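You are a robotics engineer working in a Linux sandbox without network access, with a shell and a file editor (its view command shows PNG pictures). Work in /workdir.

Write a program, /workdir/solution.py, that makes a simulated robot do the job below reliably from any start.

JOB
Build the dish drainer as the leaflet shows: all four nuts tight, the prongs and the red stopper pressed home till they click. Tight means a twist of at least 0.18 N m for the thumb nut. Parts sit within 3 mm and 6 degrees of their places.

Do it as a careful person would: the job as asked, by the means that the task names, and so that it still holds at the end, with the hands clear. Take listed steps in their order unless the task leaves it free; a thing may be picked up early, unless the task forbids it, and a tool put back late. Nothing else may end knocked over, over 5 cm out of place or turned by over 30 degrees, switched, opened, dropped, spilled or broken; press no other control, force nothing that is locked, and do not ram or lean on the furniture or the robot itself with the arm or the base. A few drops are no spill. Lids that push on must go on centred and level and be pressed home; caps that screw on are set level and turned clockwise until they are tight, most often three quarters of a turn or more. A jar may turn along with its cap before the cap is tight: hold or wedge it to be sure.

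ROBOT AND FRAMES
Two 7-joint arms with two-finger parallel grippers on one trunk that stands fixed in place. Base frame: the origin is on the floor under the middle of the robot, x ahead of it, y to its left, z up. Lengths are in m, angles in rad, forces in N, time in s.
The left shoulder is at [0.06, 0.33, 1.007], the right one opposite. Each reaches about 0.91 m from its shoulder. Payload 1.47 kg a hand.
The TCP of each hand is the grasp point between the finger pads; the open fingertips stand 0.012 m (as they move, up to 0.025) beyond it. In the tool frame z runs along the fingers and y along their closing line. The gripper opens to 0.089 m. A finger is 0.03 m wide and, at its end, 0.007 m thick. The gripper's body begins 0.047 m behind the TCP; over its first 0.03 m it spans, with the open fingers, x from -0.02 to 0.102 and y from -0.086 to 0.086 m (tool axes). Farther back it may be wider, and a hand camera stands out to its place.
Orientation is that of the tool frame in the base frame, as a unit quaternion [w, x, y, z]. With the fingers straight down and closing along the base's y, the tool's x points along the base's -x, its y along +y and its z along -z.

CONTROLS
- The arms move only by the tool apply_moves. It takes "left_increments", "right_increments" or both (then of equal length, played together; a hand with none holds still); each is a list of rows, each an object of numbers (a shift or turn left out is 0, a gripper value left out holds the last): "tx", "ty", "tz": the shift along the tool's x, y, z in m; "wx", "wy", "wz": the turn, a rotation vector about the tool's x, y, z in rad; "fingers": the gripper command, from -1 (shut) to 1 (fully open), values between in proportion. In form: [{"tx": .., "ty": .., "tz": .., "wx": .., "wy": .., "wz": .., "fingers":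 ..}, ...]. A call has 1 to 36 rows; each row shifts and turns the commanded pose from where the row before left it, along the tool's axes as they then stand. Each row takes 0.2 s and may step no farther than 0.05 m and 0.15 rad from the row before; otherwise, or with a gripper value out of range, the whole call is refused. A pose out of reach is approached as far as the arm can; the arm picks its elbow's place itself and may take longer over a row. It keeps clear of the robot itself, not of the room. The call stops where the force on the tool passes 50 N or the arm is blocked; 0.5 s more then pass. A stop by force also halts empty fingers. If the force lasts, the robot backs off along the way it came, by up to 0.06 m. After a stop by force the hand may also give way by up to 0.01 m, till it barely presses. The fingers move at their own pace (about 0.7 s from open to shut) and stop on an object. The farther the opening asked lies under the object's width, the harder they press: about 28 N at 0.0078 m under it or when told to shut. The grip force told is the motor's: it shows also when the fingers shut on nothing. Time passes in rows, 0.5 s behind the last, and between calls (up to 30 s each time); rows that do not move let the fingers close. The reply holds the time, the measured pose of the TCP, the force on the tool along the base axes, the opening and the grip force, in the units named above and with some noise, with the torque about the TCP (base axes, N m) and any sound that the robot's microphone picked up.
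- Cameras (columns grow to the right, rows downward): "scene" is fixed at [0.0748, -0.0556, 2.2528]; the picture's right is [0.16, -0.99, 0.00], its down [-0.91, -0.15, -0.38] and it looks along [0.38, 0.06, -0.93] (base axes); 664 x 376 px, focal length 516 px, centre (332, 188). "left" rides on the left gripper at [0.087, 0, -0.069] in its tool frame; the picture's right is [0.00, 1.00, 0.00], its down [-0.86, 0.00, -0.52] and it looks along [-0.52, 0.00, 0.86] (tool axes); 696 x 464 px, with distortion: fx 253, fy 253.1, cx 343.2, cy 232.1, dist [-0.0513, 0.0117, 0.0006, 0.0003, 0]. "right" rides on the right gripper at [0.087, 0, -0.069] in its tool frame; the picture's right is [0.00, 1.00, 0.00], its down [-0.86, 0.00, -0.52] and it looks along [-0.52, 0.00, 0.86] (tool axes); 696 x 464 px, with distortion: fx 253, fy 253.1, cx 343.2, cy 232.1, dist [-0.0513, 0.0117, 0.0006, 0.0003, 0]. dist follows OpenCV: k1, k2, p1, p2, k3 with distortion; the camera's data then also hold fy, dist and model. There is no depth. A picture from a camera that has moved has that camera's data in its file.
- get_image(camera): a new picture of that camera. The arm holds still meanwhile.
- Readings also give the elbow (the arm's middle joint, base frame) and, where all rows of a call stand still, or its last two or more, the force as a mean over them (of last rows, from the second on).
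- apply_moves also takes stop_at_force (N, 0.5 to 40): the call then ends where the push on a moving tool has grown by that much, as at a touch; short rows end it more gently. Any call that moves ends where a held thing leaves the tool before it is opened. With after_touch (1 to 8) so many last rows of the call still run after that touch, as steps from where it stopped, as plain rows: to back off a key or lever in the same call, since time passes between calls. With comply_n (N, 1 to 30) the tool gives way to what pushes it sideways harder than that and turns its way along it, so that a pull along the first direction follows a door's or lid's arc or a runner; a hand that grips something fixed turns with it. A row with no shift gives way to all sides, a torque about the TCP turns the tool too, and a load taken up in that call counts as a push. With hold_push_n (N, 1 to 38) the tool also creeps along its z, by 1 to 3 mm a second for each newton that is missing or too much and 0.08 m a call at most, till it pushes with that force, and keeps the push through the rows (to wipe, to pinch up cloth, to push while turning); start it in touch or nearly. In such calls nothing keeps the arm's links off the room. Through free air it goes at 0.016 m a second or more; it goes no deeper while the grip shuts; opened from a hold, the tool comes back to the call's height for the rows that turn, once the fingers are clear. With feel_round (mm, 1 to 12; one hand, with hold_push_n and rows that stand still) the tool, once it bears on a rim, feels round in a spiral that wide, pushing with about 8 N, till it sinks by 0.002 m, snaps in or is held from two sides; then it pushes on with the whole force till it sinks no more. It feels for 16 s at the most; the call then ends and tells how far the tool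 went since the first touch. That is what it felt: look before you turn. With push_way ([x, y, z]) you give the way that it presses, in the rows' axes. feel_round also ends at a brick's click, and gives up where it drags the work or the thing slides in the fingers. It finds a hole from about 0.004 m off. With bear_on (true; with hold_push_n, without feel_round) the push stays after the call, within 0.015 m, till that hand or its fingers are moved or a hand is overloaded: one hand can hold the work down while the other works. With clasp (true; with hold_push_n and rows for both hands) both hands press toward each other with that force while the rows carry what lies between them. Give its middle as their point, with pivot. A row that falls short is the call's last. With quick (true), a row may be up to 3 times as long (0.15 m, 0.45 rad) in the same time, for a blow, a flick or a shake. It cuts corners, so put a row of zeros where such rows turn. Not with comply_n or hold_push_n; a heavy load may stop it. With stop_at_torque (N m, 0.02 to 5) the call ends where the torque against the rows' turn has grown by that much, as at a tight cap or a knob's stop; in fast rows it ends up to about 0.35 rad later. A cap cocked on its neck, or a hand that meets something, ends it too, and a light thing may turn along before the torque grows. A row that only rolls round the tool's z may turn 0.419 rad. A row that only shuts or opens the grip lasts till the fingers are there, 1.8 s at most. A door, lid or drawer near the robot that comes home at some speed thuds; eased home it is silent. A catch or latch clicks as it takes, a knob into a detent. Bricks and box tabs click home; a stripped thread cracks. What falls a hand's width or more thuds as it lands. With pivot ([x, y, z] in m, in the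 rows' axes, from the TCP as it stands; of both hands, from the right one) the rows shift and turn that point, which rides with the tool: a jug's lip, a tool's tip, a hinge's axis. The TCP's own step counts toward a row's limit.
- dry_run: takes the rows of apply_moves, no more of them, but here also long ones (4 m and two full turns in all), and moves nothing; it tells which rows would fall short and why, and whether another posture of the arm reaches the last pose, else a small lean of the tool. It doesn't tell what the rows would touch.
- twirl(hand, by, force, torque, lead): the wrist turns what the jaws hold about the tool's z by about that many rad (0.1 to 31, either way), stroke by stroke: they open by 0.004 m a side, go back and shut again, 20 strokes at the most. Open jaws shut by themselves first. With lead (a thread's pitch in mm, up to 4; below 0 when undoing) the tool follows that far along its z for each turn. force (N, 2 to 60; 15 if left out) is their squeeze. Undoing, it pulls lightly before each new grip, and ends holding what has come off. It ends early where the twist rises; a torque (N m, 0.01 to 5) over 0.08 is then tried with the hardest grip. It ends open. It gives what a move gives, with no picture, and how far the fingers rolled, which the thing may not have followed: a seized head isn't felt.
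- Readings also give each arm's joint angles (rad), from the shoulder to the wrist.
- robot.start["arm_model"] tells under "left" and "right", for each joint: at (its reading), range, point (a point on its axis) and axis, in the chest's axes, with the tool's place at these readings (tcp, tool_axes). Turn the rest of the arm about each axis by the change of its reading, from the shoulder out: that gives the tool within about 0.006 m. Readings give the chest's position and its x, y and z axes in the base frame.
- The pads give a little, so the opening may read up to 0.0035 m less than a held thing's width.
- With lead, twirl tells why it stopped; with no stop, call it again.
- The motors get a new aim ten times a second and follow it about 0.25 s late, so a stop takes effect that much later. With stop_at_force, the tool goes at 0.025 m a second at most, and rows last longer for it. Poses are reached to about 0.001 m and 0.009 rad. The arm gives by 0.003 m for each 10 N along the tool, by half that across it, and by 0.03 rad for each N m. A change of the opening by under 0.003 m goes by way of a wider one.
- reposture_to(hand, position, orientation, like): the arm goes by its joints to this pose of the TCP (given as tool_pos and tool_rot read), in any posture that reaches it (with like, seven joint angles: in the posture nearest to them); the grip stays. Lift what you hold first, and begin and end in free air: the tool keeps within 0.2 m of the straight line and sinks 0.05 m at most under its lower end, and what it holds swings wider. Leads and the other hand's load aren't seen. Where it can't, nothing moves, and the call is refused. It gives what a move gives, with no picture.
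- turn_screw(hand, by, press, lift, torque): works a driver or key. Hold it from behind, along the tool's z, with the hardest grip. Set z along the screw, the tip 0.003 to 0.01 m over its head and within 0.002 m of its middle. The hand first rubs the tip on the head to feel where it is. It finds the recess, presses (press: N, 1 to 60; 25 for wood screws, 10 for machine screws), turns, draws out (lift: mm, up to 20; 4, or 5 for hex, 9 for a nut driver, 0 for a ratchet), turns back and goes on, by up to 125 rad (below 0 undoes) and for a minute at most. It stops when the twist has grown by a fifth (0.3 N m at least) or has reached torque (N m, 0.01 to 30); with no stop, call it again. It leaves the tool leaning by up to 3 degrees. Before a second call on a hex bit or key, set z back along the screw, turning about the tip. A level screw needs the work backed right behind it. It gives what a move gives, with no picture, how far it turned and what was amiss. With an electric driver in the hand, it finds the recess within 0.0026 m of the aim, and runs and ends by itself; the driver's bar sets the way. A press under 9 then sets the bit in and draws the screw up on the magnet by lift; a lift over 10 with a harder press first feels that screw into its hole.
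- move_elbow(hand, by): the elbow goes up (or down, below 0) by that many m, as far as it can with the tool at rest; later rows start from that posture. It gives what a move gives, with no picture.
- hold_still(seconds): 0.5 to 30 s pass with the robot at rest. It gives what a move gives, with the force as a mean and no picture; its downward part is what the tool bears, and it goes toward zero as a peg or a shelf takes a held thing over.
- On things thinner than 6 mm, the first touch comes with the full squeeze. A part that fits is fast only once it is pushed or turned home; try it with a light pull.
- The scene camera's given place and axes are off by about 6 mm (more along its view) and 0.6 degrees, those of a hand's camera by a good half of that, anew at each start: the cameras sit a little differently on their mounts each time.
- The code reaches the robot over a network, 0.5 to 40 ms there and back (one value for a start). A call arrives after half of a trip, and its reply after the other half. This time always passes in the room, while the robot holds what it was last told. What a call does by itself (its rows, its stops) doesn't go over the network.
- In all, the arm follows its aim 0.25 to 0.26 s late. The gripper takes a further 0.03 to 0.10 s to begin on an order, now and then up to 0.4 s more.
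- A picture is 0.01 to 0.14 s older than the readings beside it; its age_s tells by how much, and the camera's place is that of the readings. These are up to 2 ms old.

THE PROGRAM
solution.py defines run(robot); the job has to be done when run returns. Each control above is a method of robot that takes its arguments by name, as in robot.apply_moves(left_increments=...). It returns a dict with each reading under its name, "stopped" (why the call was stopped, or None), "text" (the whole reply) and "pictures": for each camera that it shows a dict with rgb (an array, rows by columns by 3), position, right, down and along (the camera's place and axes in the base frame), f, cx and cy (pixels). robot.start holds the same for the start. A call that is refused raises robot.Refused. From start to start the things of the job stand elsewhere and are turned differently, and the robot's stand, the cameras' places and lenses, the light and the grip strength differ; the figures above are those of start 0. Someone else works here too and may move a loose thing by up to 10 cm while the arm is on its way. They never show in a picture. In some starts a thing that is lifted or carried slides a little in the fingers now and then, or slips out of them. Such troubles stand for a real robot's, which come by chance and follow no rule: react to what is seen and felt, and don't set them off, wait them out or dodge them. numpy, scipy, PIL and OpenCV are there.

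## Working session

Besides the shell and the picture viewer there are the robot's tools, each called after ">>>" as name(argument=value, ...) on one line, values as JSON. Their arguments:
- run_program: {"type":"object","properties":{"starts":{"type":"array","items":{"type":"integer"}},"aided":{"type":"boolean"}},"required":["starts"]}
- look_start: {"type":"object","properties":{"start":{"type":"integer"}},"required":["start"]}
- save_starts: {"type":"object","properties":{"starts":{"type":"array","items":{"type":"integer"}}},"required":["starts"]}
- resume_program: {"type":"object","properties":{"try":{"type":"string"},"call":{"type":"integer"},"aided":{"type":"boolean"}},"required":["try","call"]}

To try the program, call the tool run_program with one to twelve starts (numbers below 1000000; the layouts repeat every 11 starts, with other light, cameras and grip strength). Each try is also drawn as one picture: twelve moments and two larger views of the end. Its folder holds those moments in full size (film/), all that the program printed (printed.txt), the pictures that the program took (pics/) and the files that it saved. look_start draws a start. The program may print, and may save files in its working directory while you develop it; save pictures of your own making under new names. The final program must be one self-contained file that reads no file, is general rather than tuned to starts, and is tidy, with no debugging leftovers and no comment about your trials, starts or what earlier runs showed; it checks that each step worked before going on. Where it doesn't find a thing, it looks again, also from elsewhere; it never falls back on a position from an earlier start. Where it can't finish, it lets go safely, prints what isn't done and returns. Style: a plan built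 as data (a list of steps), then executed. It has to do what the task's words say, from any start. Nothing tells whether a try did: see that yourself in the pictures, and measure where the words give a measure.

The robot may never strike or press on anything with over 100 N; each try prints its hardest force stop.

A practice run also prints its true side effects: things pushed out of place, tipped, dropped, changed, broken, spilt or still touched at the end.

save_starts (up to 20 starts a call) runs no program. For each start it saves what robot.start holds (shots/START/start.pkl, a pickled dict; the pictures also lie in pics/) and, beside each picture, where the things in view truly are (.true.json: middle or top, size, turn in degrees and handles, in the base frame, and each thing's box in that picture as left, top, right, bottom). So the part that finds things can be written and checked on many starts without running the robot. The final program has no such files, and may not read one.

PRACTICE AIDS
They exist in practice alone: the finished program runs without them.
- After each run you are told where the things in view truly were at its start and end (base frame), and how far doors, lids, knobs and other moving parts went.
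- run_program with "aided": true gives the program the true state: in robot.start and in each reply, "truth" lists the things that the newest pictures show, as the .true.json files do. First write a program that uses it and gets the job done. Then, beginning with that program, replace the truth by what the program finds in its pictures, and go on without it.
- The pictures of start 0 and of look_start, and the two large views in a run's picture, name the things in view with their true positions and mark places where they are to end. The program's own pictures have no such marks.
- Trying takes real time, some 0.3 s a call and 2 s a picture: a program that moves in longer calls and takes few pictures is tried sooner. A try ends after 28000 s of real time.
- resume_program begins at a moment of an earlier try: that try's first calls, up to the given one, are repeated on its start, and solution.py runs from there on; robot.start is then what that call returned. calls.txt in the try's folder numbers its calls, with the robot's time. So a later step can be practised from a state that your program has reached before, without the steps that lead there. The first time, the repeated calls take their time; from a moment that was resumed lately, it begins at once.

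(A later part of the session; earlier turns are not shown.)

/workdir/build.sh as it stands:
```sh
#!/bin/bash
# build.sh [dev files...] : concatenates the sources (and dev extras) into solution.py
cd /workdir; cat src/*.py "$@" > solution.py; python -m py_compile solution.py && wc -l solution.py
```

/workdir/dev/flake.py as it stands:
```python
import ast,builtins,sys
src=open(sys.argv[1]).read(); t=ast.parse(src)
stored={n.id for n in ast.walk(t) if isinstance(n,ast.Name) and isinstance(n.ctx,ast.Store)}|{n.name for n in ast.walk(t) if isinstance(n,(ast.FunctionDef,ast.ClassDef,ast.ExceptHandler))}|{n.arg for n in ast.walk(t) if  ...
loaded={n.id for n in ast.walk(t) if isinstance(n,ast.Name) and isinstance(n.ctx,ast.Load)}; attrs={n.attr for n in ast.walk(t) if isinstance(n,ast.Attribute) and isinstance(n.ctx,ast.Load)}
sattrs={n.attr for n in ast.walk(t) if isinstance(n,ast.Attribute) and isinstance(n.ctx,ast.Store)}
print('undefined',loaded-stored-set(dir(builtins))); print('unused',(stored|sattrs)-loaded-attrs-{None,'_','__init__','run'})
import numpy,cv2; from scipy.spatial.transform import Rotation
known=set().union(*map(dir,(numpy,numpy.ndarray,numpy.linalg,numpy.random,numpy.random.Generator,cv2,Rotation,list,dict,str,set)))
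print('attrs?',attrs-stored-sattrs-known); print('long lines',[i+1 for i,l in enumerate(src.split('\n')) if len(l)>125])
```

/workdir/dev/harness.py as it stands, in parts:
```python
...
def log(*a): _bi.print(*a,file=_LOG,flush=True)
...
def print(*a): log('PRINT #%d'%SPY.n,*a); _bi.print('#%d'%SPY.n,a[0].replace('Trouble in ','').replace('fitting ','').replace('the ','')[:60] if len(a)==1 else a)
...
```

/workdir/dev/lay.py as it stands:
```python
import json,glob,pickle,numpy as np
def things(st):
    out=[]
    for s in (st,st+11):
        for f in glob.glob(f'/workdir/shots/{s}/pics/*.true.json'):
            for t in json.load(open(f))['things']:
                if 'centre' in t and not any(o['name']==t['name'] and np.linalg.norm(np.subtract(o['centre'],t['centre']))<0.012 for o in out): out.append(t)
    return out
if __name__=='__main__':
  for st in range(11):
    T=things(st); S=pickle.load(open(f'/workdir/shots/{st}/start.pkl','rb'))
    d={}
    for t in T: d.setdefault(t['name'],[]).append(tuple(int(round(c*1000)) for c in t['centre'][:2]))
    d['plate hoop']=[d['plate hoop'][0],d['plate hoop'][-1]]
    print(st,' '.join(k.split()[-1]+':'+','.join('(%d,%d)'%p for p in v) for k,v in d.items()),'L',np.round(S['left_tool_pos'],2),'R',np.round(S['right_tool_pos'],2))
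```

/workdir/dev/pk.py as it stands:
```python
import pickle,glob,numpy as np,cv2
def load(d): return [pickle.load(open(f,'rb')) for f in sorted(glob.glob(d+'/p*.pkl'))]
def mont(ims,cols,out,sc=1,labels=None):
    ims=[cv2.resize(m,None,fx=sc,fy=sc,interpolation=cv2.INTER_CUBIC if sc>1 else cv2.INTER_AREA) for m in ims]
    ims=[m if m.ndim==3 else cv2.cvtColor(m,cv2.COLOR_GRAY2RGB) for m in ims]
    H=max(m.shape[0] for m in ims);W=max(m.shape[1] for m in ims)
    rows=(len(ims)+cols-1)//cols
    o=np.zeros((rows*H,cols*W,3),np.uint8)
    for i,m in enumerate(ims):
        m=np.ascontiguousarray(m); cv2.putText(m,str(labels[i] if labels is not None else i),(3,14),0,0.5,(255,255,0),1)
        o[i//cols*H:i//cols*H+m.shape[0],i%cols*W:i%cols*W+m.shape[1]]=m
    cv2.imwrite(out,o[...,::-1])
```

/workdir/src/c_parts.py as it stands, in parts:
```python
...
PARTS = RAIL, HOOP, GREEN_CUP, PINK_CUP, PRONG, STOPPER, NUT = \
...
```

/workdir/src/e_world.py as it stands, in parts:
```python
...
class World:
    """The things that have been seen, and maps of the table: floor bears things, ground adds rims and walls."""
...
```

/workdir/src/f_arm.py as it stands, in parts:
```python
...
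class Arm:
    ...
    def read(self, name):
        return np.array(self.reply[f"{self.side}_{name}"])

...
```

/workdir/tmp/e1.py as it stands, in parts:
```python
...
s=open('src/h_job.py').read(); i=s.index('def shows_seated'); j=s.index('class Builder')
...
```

>>> run_program(starts=[249,244], aided=true)

```text
start 249: the program ran to its end; ended at 586 s after 414 calls; force stops 0; side effects: none; picture: runs/042_start249/film.png
truly, at the start (base frame, m): drainer base middle [0.448, 0.062, 0.764], turned -89.0 degrees; beech rail middle [0.395, 0.3, 0.752], turned 0.0 degrees; beech rail middle [0.395, 0.355, 0.752], turned 0.0 degrees; plate hoop middle [0.47, -0.167, 0.791], turned -90.0 degrees; plate hoop middle [0.47, -0.205, 0.791], turned -90.0 degrees; plate hoop middle [0.47, -0.243, 0.791], turned -90.0 degrees; plate hoop middle [0.47, -0.281, 0.791], turned -90.0 degrees; plate hoop middle [0.47, -0.319, 0.791], turned -90.0 degrees; plate hoop middle [0.47, -0.357, 0.791], turned -90.0 degrees; cutlery cup middle [0.529, -0.443, 0.784], turned 177.0 degrees; cutlery cup middle [0.352, -0.269, 0.788], turned -169.0 degrees; thumb nut middle [0.363, 0.413, 0.752], turned -44.0 degrees; thumb nut middle [0.675, 0.434, 0.748], turned 108.0 degrees; thumb nut middle [0.21, 0.205, 0.748], turned -88.0 degrees; thumb nut middle [0.266, 0.582, 0.748], turned -57.0 degrees; glass prong middle [0.219, 0.353, 0.783], turned -17.0 degrees
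truly, at the end (base frame, m): drainer base middle [0.448, 0.062, 0.764], turned -89.0 degrees; beech rail middle [0.395, 0.3, 0.752], turned 0.0 degrees; beech rail middle [0.395, 0.355, 0.752], turned 0.0 degrees; plate hoop middle [0.47, -0.167, 0.791], turned -90.0 degrees; plate hoop middle [0.47, -0.205, 0.791], turned -90.0 degrees; plate hoop middle [0.47, -0.243, 0.791], turned -90.0 degrees; plate hoop middle [0.47, -0.281, 0.791], turned -90.0 degrees; plate hoop middle [0.47, -0.319, 0.791], turned -90.0 degrees; plate hoop middle [0.47, -0.357, 0.791], turned -90.0 degrees; cutlery cup middle [0.529, -0.443, 0.784], turned 177.0 degrees; cutlery cup middle [0.352, -0.269, 0.788], turned -169.0 degrees; thumb nut middle [0.363, 0.413, 0.752], turned -44.0 degrees; thumb nut middle [0.675, 0.434, 0.748], turned 108.0 degrees; thumb nut middle [0.21, 0.205, 0.748], turned -88.0 degrees; thumb nut middle [0.591, 0.342, 0.748], turned 84.0 degrees; glass prong middle [0.219, 0.353, 0.783], turned -17.0 degrees
#203 force: forced
#414 The dish drainer is built.

start 244: the program ran to its end; ended at 568 s after 384 calls; force stops 0; side effects: none; picture: runs/042_start244/film.png
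truly, at the start (base frame, m): drainer base middle [0.535, 0.057, 0.764], turned -93.0 degrees; beech rail middle [0.545, 0.3, 0.752], turned 0.0 degrees; beech rail middle [0.545, 0.355, 0.752], turned 0.0 degrees; plate hoop middle [0.62, -0.166, 0.791], turned -90.0 degrees; plate hoop middle [0.62, -0.205, 0.791], turned -90.0 degrees; plate hoop middle [0.62, -0.243, 0.791], turned -90.0 degrees; plate hoop middle [0.62, -0.281, 0.791], turned -90.0 degrees; plate hoop middle [0.62, -0.318, 0.791], turned -90.0 degrees; plate hoop middle [0.62, -0.356, 0.791], turned -90.0 degrees; cutlery cup middle [0.544, -0.461, 0.784], turned -151.0 degrees; cutlery cup middle [0.854, -0.268, 0.784], turned -172.0 degrees; thumb nut middle [0.467, 0.468, 0.752], turned 51.0 degrees; thumb nut middle [0.738, 0.289, 0.748], turned -149.0 degrees; thumb nut middle [0.804, 0.437, 0.748], turned -145.0 degrees; thumb nut middle [0.518, 0.491, 0.752], turned 72.0 degrees; glass prong middle [0.369, 0.266, 0.783], turned 130.0 degrees
truly, at the end (base frame, m): drainer base middle [0.535, 0.057, 0.764], turned -93.0 degrees; beech rail middle [0.545, 0.3, 0.752], turned 0.0 degrees; beech rail middle [0.545, 0.355, 0.752], turned 0.0 degrees; plate hoop middle [0.62, -0.166, 0.791], turned -90.0 degrees; plate hoop middle [0.62, -0.205, 0.791], turned -90.0 degrees; plate hoop middle [0.62, -0.243, 0.791], turned -90.0 degrees; plate hoop middle [0.62, -0.281, 0.791], turned -90.0 degrees; plate hoop middle [0.62, -0.318, 0.791], turned -90.0 degrees; plate hoop middle [0.62, -0.356, 0.791], turned -90.0 degrees; cutlery cup middle [0.544, -0.461, 0.784], turned -151.0 degrees; cutlery cup middle [0.854, -0.268, 0.784], turned -172.0 degrees; thumb nut middle [0.712, 0.04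, 0.748], turned -172.0 degrees; thumb nut middle [0.738, 0.289, 0.748], turned -149.0 degrees; thumb nut middle [0.804, 0.437, 0.748], turned -145.0 degrees; glass prong middle [0.369, 0.266, 0.783], turned 130.0 degrees; glass prong middle [0.463, 0.57, 0.783], turned -86.0 degrees
#173 force: forced
#384 The dish drainer is built.
```

```bash
cd /workdir; for s in 249 244; do echo "== $s"; grep -v "^   #\|fit \|^> look\|seated\|^> appro" runs/042_start$s/log.txt | sed -n '/forced/,$p' | cut -c1-230; grep -c "pic" runs/042_start$s/log.txt;  done; diff <(grep -v "fit \|seated" runs/041_start249/log.txt | sed -n '1,/forced/p' | grep -v "^   #" | cut -c1-200) <(grep -v "fit \|seated" runs/042_start249/log.txt | sed -n '1,/forced/p'| grep -v "^   #"| cut -c1-200) | head -30; sed -n '/^> take/,/forced/p' runs/042_start249/log.txt | head -100 | cut -c1-150 | awk 'NR%4==0'
```

```text
== 249
PRINT #203 Trouble in force: forced
> recover
  spot nut [364.  412.7 744. ] T0 s0.66 m0.91 [211.6 204.4 740. ] T0 s0.54 m0.88 [294.1 183.  756. ] T180 s0.75 m0.77 [ 190. -108.  740.] T0 s0.35 m0.65
  SEEN [('hoop', [0.47, -0.167, 0.791], 5), ('hoop', [0.47, -0.319, 0.791], 5), ('hoop', [0.47, -0.357, 0.791], 5), (' nut', [0.294, 0.183, 0.748], 180)]
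  truth []
  spot nut [294.2 182.9 756. ] T180 s0.72 m0.77 [211.5 204.5 740. ] T0 s0.56 m0.81
  GATHER [([676.0, 434.0, 749.0], 0, np.float64(0.83)), ([364.0, 413.0, 753.0], 0, np.float64(0.91)), ([211.0, 204.0, 749.0], 0, np.float64(0.81)), ([294.0, 183.0, 747.0], 180, np.float64(0.77))]
  TRUE [([0.363, 0.413, 0.752], -44.0, 0), ([0.675, 0.434, 0.748], 108.0, 0), ([0.21, 0.205, 0.748], -88.0, 0), ([0.294, 0.183, 0.748], -26.0, 180)]
> make_way
> move_aside
> take ('nut', 'left', array([294.2, 182.9, 756. ]), 'cost 9.9 lean 0.39')
> set_down
  spot nut [363.8 412.9 744. ] T0 s0.69 m0.81 [490.5 409.3 755.9] T89 s0.89 m0.68
  GATHER [([676.0, 434.0, 749.0], 0, np.float64(0.83)), ([364.0, 413.0, 753.0], 0, np.float64(0.81)), ([211.0, 204.0, 749.0], 0, np.float64(0.81)), ([491.0, 418.0, 756.0], 89, np.float64(0.68))]
  TRUE [([0.363, 0.413, 0.752], -44.0, 0), ([0.675, 0.434, 0.748], 108.0, 0), ([0.21, 0.205, 0.748], -88.0, 0), ([0.49, 0.418, 0.756], -5.0, 90)]
> make_way
> move_aside
> take ('nut', 'left', array([490.5, 409.3, 755.9]), 'cost 7.3 lean -0.63')
> set_down
  spot nut [590.8 341.5 740. ] T0 s0.72 m0.85 [675.6 433.6 740. ] T0 s0.73 m0.85
  GATHER [([676.0, 434.0, 749.0], 0, np.float64(0.85)), ([364.0, 413.0, 753.0], 0, np.float64(0.81)), ([211.0, 204.0, 749.0], 0, np.float64(0.81)), ([591.0, 342.0, 749.0], 0, np.float64(0.85))]
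  TRUE [([0.363, 0.413, 0.752], -44.0, 0), ([0.675, 0.434, 0.748], 108.0, 0), ([0.21, 0.205, 0.748], -88.0, 0), ([0.59, 0.342, 0.748], 84.0, 0)]
> take ('nut', 'left', array([590.8, 341.5, 740. ]), 'cost 0.3 lean 0.00')
  inhand nut err(tool) [-1.1 -0.3 -0.3] tilt 1 est 0.1
  TRUE [([0.363, 0.413, 0.752], -44.0, 0), ([0.675, 0.434, 0.748], 108.0, 0), ([0.21, 0.205, 0.748], -88.0, 0), ([0.589, 0.341, 0.87], 84.0, 1)]
> set_down
PRINT #414 The dish drainer is built.
real 820.009605884552
63
== 244
PRINT #173 Trouble in force: forced
> recover
  spot nut [514.7 145.8 764. ] T180 s0.74 m0.82 [737.7 290.2 740. ] T0 s0.51 m0.67
  SEEN [('hoop', [0.62, -0.166, 0.791], 5), ('hoop', [0.62, -0.318, 0.791], 5), ('hoop', [0.62, -0.356, 0.791], 5), (' nut', [0.514, 0.145, 0.756], 180)]
  truth []
  spot nut [514.7 145.5 764. ] T180 s0.71 m0.84
  GATHER [([804.0, 438.0, 749.0], 0, np.float64(0.82)), ([518.0, 492.0, 753.0], 0, np.float64(0.73)), ([738.0, 290.0, 749.0], 0, np.float64(0.67)), ([515.0, 146.0, 755.0], 180, np.float64(0.84))]
  TRUE [([0.514, 0.145, 0.756], 168.0, 180), ([0.738, 0.289, 0.748], -149.0, 0), ([0.804, 0.437, 0.748], -145.0, 0), ([0.518, 0.491, 0.752], 72.0, 0)]
> make_way
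> move_aside
> take ('nut', 'left', array([514.7, 145.5, 764. ]), 'cost 4.5 lean -0.89')
> set_down
  spot nut [710.7  89.4 751.7] T89 s0.71 m0.69
  GATHER [([804.0, 438.0, 749.0], 0, np.float64(0.82)), ([518.0, 492.0, 753.0], 0, np.float64(0.73)), ([738.0, 290.0, 749.0], 0, np.float64(0.67)), ([711.0, 80.0, 752.0], 90, np.float64(0.69))]
  TRUE [([0.711, 0.081, 0.752], -180.0, 90), ([0.738, 0.289, 0.748], -149.0, 0), ([0.804, 0.437, 0.748], -145.0, 0), ([0.518, 0.491, 0.752], 72.0, 0)]
> make_way
> move_aside
> take ('nut', 'right', array([710.7,  89.4, 751.7]), 'cost 2.7 lean 1.00')
> set_down
  spot nut [710.7  39.3 740. ] T0 s0.75 m0.74 [625.4 197.  748. ] T0 s0.41 m0.56
  GATHER [([804.0, 438.0, 749.0], 0, np.float64(0.82)), ([518.0, 492.0, 753.0], 0, np.float64(0.73)), ([738.0, 290.0, 749.0], 0, np.float64(0.67)), ([711.0, 39.0, 749.0], 0, np.float64(0.74))]
  TRUE [([0.711, 0.039, 0.748], -171.0, 0), ([0.738, 0.289, 0.748], -149.0, 0), ([0.804, 0.437, 0.748], -145.0, 0), ([0.518, 0.491, 0.752], 72.0, 0)]
> take ('nut', 'left', array([710.7,  39.3, 740. ]), 'cost 1.1 lean 0.15')
  inhand nut err(tool) [ 0.8  0.3 -0.2] tilt 1 est 0.0
  TRUE [([0.713, 0.044, 0.873], -172.0, 1), ([0.738, 0.289, 0.748], -149.0, 0), ([0.804, 0.437, 0.748], -145.0, 0), ([0.518, 0.491, 0.752], 72.0, 0)]
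> set_down
PRINT #384 The dish drainer is built.
real 830.3875799179077
66
6,13c6,13
<   spot rail [394.6 357.5 742. ] T0 s0.60 m0.75 [395.9 300.  744.2] T0 s0.54 m0.88
<   spot rail [395.9 300.2 744. ] T0 s0.67 m0.93 [395.7 355.3 744. ] T0 s0.60 m0.93
<   spot hoop [ 470.1 -171.2  747. ] T5 s0.59 m0.94 [ 469.9 -246.7  747. ] T4 s0.64 m0.91 [ 469.8 -322.9  747. ] T4 s0.54 m0.93 [ 469.8 -284.9  747. ] T4 s0.54 m0.93 [ 469.9 -208.9  747. ] T4 s0.60 m0.8
<   spot green cup [ 528.8 -443.5  740. ] T0 s0.54 m0.91
<   spot pink cup [ 352.2 -269.1  744. ] T0 s0.56 m0.78
<   spot prong [425.1 493.2 744. ] T0 s0.69 m0.89 [283.9 483.4 744. ] T0 s0.70 m0.88 [219.5 353.1 740. ] T0 s0.76 m0.82
<   spot stopper [ 227.5 -235.6  740. ] T0 s0.69 m0.74
<   spot nut [675.8 433.5 740. ] T0 s0.72 m0.82 [363.5 412.4 744. ] T0 s0.64 m0.77 [211.6 204.5 740. ] T0 s0.48 m0.81 [266.9 581.9 740. ] T0 s0.50 m0.78
---
>   spot rail [394.5 357.6 742. ] T0 s0.60 m0.78 [394.8 302.6 742. ] T0 s0.67 m0.66
>   spot rail [395.6 300.1 744. ] T0 s0.67 m0.96 [395.5 355.2 744. ] T0 s0.60 m0.95
>   spot hoop [ 470.1 -171.2  747. ] T5 s0.59 m0.93 [ 469.9 -246.8  747. ] T4 s0.62 m0.91 [ 469.9 -284.9  747. ] T4 s0.53 m0.94 [ 469.9 -322.9  747. ] T4 s0.54 m0.93 [ 470. -209.  747.] T4 s0.59 m0.88 [
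>   spot green cup [ 528.9 -443.3  740. ] T0 s0.54 m0.91
>   spot pink cup [ 352.  -269.1  744. ] T0 s0.56 m0.72
>   spot prong [283.8 483.4 744. ] T0 s0.70 m0.90 [425.3 493.1 744. ] T0 s0.69 m0.88 [219.4 353.  740. ] T0 s0.76 m0.82
>   spot stopper [ 227.3 -235.5  740. ] T0 s0.69 m0.74
>   spot nut [675.7 433.6 740. ] T0 s0.73 m0.83 [266.9 582.  740. ] T0 s0.50 m0.80 [363.6 412.4 744. ] T0 s0.62 m0.75 [212.  203.9 740. ] T0 s0.48 m0.72
15c15,19
<   GATHER [([676.0, 434.0, 749.0], 0, np.float64(0.82)), ([364.0, 412.0, 753.0], 0, np.float64(0.77)), ([212.0, 204.0, 749.0], 0, np.float64(0.81)), ([267.0, 582.0, 749.0], 0, np.float64(0.78))]
---
> > look_around
>   spot nut [363.6 412.6 744. ] T0 s0.69 m0.83
> > look_around
>   spot nut [211.8 204.4 740. ] T0 s0.57 m0.75 [190.2 133.8 740. ] T0 s0.35 m0.60 [189.9 104.1 740. ] T0 s0.34 m0.58
>   GATHER [([676.0, 434.0, 749.0], 0, np.float64(0.83)), ([267.0, 582.0, 749.0], 0, np.float64(0.8)), ([364.0, 413.0, 753.0], 0, np.float64(0.83)), ([212.0, 204.0, 749.0], 0, np.float64(0.75))]
17,19c21,23
< > take ('nut', 'left', array([266.9, 581.9, 740. ]), 'cost 0.3 lean 0.00')
< > approach ('nut', 'left', array([266.9, 581.9, 740. ]), 'cost 0.3 lean 0.00')
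< PRINT #142 Trouble in force: forced
   #179 l apply 4 t 254.4 [353.5 337.3 941.5] F [-0.6, 0.7, 0.1] Tz 0.0 w 45.9 0.0 j [ 0.  -0.1  0.  -1.7]   
   #183 l apply 4 t 259.7 [296.4 502.9 905.1] F [0.3, -0.1, -0.1] Tz -0.02 w 45.9 0.0 j [-0.6 -0.1 -0.  -0.6]   
  fit sighted nut m0.92 [-0.4 -0.4  0.   0.   0.   0.4] [266.5 581.6 740. ]
   #189 l apply 1 t 267.8 [267.5 581.4 783.6] F [-0.5, -0.5, 0.3] Tz -0.04 w 45.9 0.0 j [-0.8 -0.1 -0.  -0.1]   
   #193 l apply 4 t 274.4 [267.5 580.8 891.8] F [-0.2, 0.4, -0.5] Tz 0.02 w 26.0 27.9 j [-0.8 -0.  -0.  -0.1]   
   #197 l apply 4 t 279.6 [341.9 342.3 918.8] F [0.1, -0.5, 0.0] Tz -0.01 w 26.0 28.2 j [-0.1  0.1 -0.1  0.2]   
   #201 l apply 1 t 288.3 [300.2 186.1 820.3] F [0.5, -0.6, 0.5] Tz 0.0 w 35.9 0.0 j [0.1 0.3 0.1 0.2]   
> take ('nut', 'left', array([294.2, 182.9, 756. ]), 'cost 9.9 lean 0.39')
   #277 l apply 4 t 402.7 [344.5 222.9 930.2] F [-0.5, -0.3, -0.5] Tz -0.03 w 35.6 0.0 j [ 0.2  0.1  0.1 -1. ]   
   #281 pic left
  fit sighted nut m0.62 [ 1.  -0.1  0.  -0.   0.   0.2] [294.9 182.6 756. ]
   #287 l apply 11 t 417.4 [305.4 178.4 799.6] F [-0.2, 0.1, 0.0] Tz -0.01 w 26.3 27.5 j [0.2 0.3 0.1 0.2] {'stop_at_force': 3.5}  
   #290 l apply 2 t 420.6 [321.6 200.7 898.8] F [-0.2, 0.7, -1.4] Tz 0.0 w 25.6 27.8 j [0.1 0.3 0.  0.3]   
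   #294 l repos 0 t 424.5 [346.9 229.  900.9] F [0.3, 0.4, -0.1] Tz -0.01 w 25.6 27.2 j [ 0.4  0.1 -0.2  0.7] {'position': [0.3472, 0.2288, 0.9011], '
   #298 l apply 2 t 428.4 [379.7 269.1 899.4] F [0.7, -0.7, -0.9] Tz 0.0 w 25.6 27.7 j [ 0.4  0.1 -0.4  1.1]   
   #302 l apply 2 t 432.0 [414.5 306.5 902.3] F [-0.3, -0.3, 0.5] Tz 0.04 w 25.6 28.7 j [ 0.3  0.1 -0.6  1.5]   
   #306 l apply 2 t 435.7 [449.5 347.2 900.3] F [0.3, 0.1, -0.2] Tz 0.02 w 25.6 27.5 j [ 0.3  0.  -0.8  2. ]   
   #310 l apply 2 t 439.4 [479.7 385.9 891.9] F [0.0, 0.0, -0.6] Tz -0.02 w 25.6 28.7 j [ 0.4 -0.1 -1.   2.4]   
   #314 l apply 1 t 445.6 [490.4 398.2 799.5] F [0.5, -0.9, 0.4] Tz 0.0 w 25.6 28.1 j [ 0.4 -0.1 -1.1  2.7]   
   #318 l apply 4 t 450.8 [490.7 396.5 890.2] F [0.0, 0.0, -0.2] Tz 0.0 w 36.6 0.0 j [ 0.4 -0.1 -1.   2.5]   
   #321 l apply 2 t 454.1 [486.  404.8 897.2] F [0.2, -0.4, 0.5] Tz -0.01 w 88.5 0.1 j [ 0.3 -0.1 -1.   2.5]   
   #325 l apply 2 t 457.8 [478.4 417.8 906.3] F [0.3, -0.2, 0.6] Tz -0.01 w 88.5 0.0 j [ 0.3 -0.2 -0.8  2.5]   
   #329 l apply 2 t 461.5 [471.4 428.1 916.9] F [0.2, -0.4, 0.0] Tz -0.06 w 88.5 0.0 j [ 0.2 -0.4 -0.4  2.3]   
   #333 l apply 2 t 465.3 [467.4 440.  925.3] F [0.0, -0.2, -0.3] Tz -0.01 w 88.5 0.0 j [-0.1 -0.2  0.1  2. ]   
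   #337 l apply 2 t 468.1 [465.8 444.1 928.7] F [-0.5, 0.3, 0.0] Tz 0.01 w 88.5 0.1 j [-0.  -0.3  0.3  1.8]   
```

```bash
cd /workdir/dev; cat > t55.py <<'E'
from env import *
res=[]
for d in sorted(glob.glob('/workdir/runs/0[234]*')):
    fs=sorted(glob.glob(d+'/s[0-9]*.pkl'))
    if not fs: continue
    S=pickle.load(open(fs[0],'rb'))
    if S['maps'] is None: continue
    W=World(); T=S['maps'][0]
    if T.shape!=W.table.shape: continue
    D=(cv2.distanceTransform(T,cv2.DIST_L2,3)-cv2.distanceTransform(1-T,cv2.DIST_L2,3))*2
    m=min((float(W.grid.read(D,f[:3,3])),PARTS[k].name) for k,f,_,_ in S['parts'])
    st=int(d.split('start')[1]); res.append((round(m[0]),m[1],st%11,round(float(W.grid.read(D,np.array([0.1895,0.1,0.74])))) if st%11==7 else None))
print(len(res),sorted(res,key=lambda r:r[0])[:25])
E
python t55.py
```

```text
50 [(-8, 'stopper', 0, None), (-8, 'stopper', 0, None), (-6, 'stopper', 0, None), (-6, 'stopper', 0, None), (-6, 'stopper', 0, None), (-6, 'stopper', 0, None), (-6, 'stopper', 0, None), (-6, 'stopper', 0, None), (-6, 'stopper', 0, None), (6, 'nut', 7, -17), (6, 'nut', 7, -17), (6, 'nut', 9, None), (6, 'nut', 7, -17), (6, 'nut', 7, -17), (8, 'nut', 9, None), (8, 'nut', 9, None), (8, 'nut', 7, -15), (8, 'nut', 7, -15), (11, 'nut', 9, None), (11, 'nut', 9, None), (11, 'stopper', 2, None), (13, 'prong', 4, None), (13, 'prong', 2, None), (13, 'prong', 2, None), (13, 'prong', 2, None)]
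```

```bash
cd /workdir; python - <<'E'
import glob,re
true=[];oth=[]
for f in glob.glob('runs/0[1234]*/log.txt'):
    L=[l for l in open(f) if l.startswith('  spot nut')]
    for i,l in enumerate(L):
        for m in re.finditer(r'\[([^\]]*)\] T(\d+) s([\d.]+) m([\d.]+)',l):
            (true if i==0 else oth).append((float(m[3]),float(m[4]),m[1].split(),int(m[2]),f[5:17]))
print(len(true)); [print(x) for x in sorted(true)[:8]]; print(len(oth)); [print(x) for x in sorted(oth)[:22]]
E
```

```text
331
(0.43, 0.7, ['266.3', '580.9', '740.'], 0, '039_start238')
(0.43, 0.73, ['265.2', '580.9', '740.'], 0, '033_start227')
(0.44, 0.7, ['266.3', '580.8', '740.'], 0, '038_start238')
(0.46, 0.61, ['212.4', '203.1', '740.'], 0, '039_start238')
(0.46, 0.73, ['211.4', '203.8', '740.'], 0, '038_start238')
(0.47, 0.78, ['211.3', '204.', '740.'], 0, '020_start194')
(0.47, 0.84, ['211.', '204.3', '740.'], 0, '019_start194')
(0.48, 0.63, ['211.5', '203.8', '740.'], 0, '018_start183')
341
(0.25, 0.55, ['645.8', '-11.7', '748.'], 0, '041_start247')
(0.29, 0.52, ['559.5', '-21.6', '748.'], 0, '041_start245')
(0.3, 0.59, ['523.4', '471.5', '740.'], 0, '018_start179')
(0.33, 0.68, ['372.5', '338.8', '740.'], 0, '019_start195')
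(0.34, 0.58, ['189.9', '104.1', '740.'], 0, '042_start249')
(0.34, 0.73, ['189.4', '-114.2', '740.'], 0, '041_start249')
(0.34, 0.76, ['371.', '345.6', '740.'], 0, '019_start195')
(0.35, 0.57, ['523.4', '471.5', '740.'], 0, '019_start190')
(0.35, 0.58, ['373.3', '335.5', '740.'], 0, '019_start195')
(0.35, 0.6, ['190.2', '133.8', '740.'], 0, '042_start249')
(0.35, 0.65, ['190.', '-108.', '740.'], 0, '042_start249')
(0.36, 0.54, ['502.8', '449.7', '744.'], 0, '019_start195')
(0.36, 0.56, ['378.5', '317.8', '740.'], 0, '019_start195')
(0.38, 0.51, ['635.6', '257.9', '756.'], 180, '019_start195')
(0.39, 0.53, ['502.1', '450.3', '744.'], 0, '019_start195')
(0.4, 0.55, ['662.', '397.7', '740.'], 0, '017_start157')
(0.41, 0.53, ['502.7', '449.5', '744.'], 0, '019_start195')
(0.41, 0.56, ['625.4', '197.', '748.'], 0, '042_start244')
(0.41, 0.58, ['501.5', '452.5', '744.'], 0, '019_start195')
(0.41, 0.7, ['457.9', '425.5', '756.'], 180, '020_start207')
(0.44, 0.53, ['562.1', '197.3', '748.'], 0, '019_start195')
(0.44, 0.59, ['562.2', '196.9', '748.'], 0, '019_start195')
```

```bash
cd /workdir; ./build.sh; python dev/flake.py solution.py; grep -n "truth\|open(\|pickle\|log(" solution.py | grep -v "np.log"; mkdir -p bak/c14; cp src/*.py bak/c14/; cp solution.py bak/solution_c14.py
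```

```text
2086 solution.py
undefined set()
unused set()
attrs? {'_replace', 'arguments', 'apply_moves', 'label', 'Refused', 'reposture_to', 'get_image'}
long lines []
```

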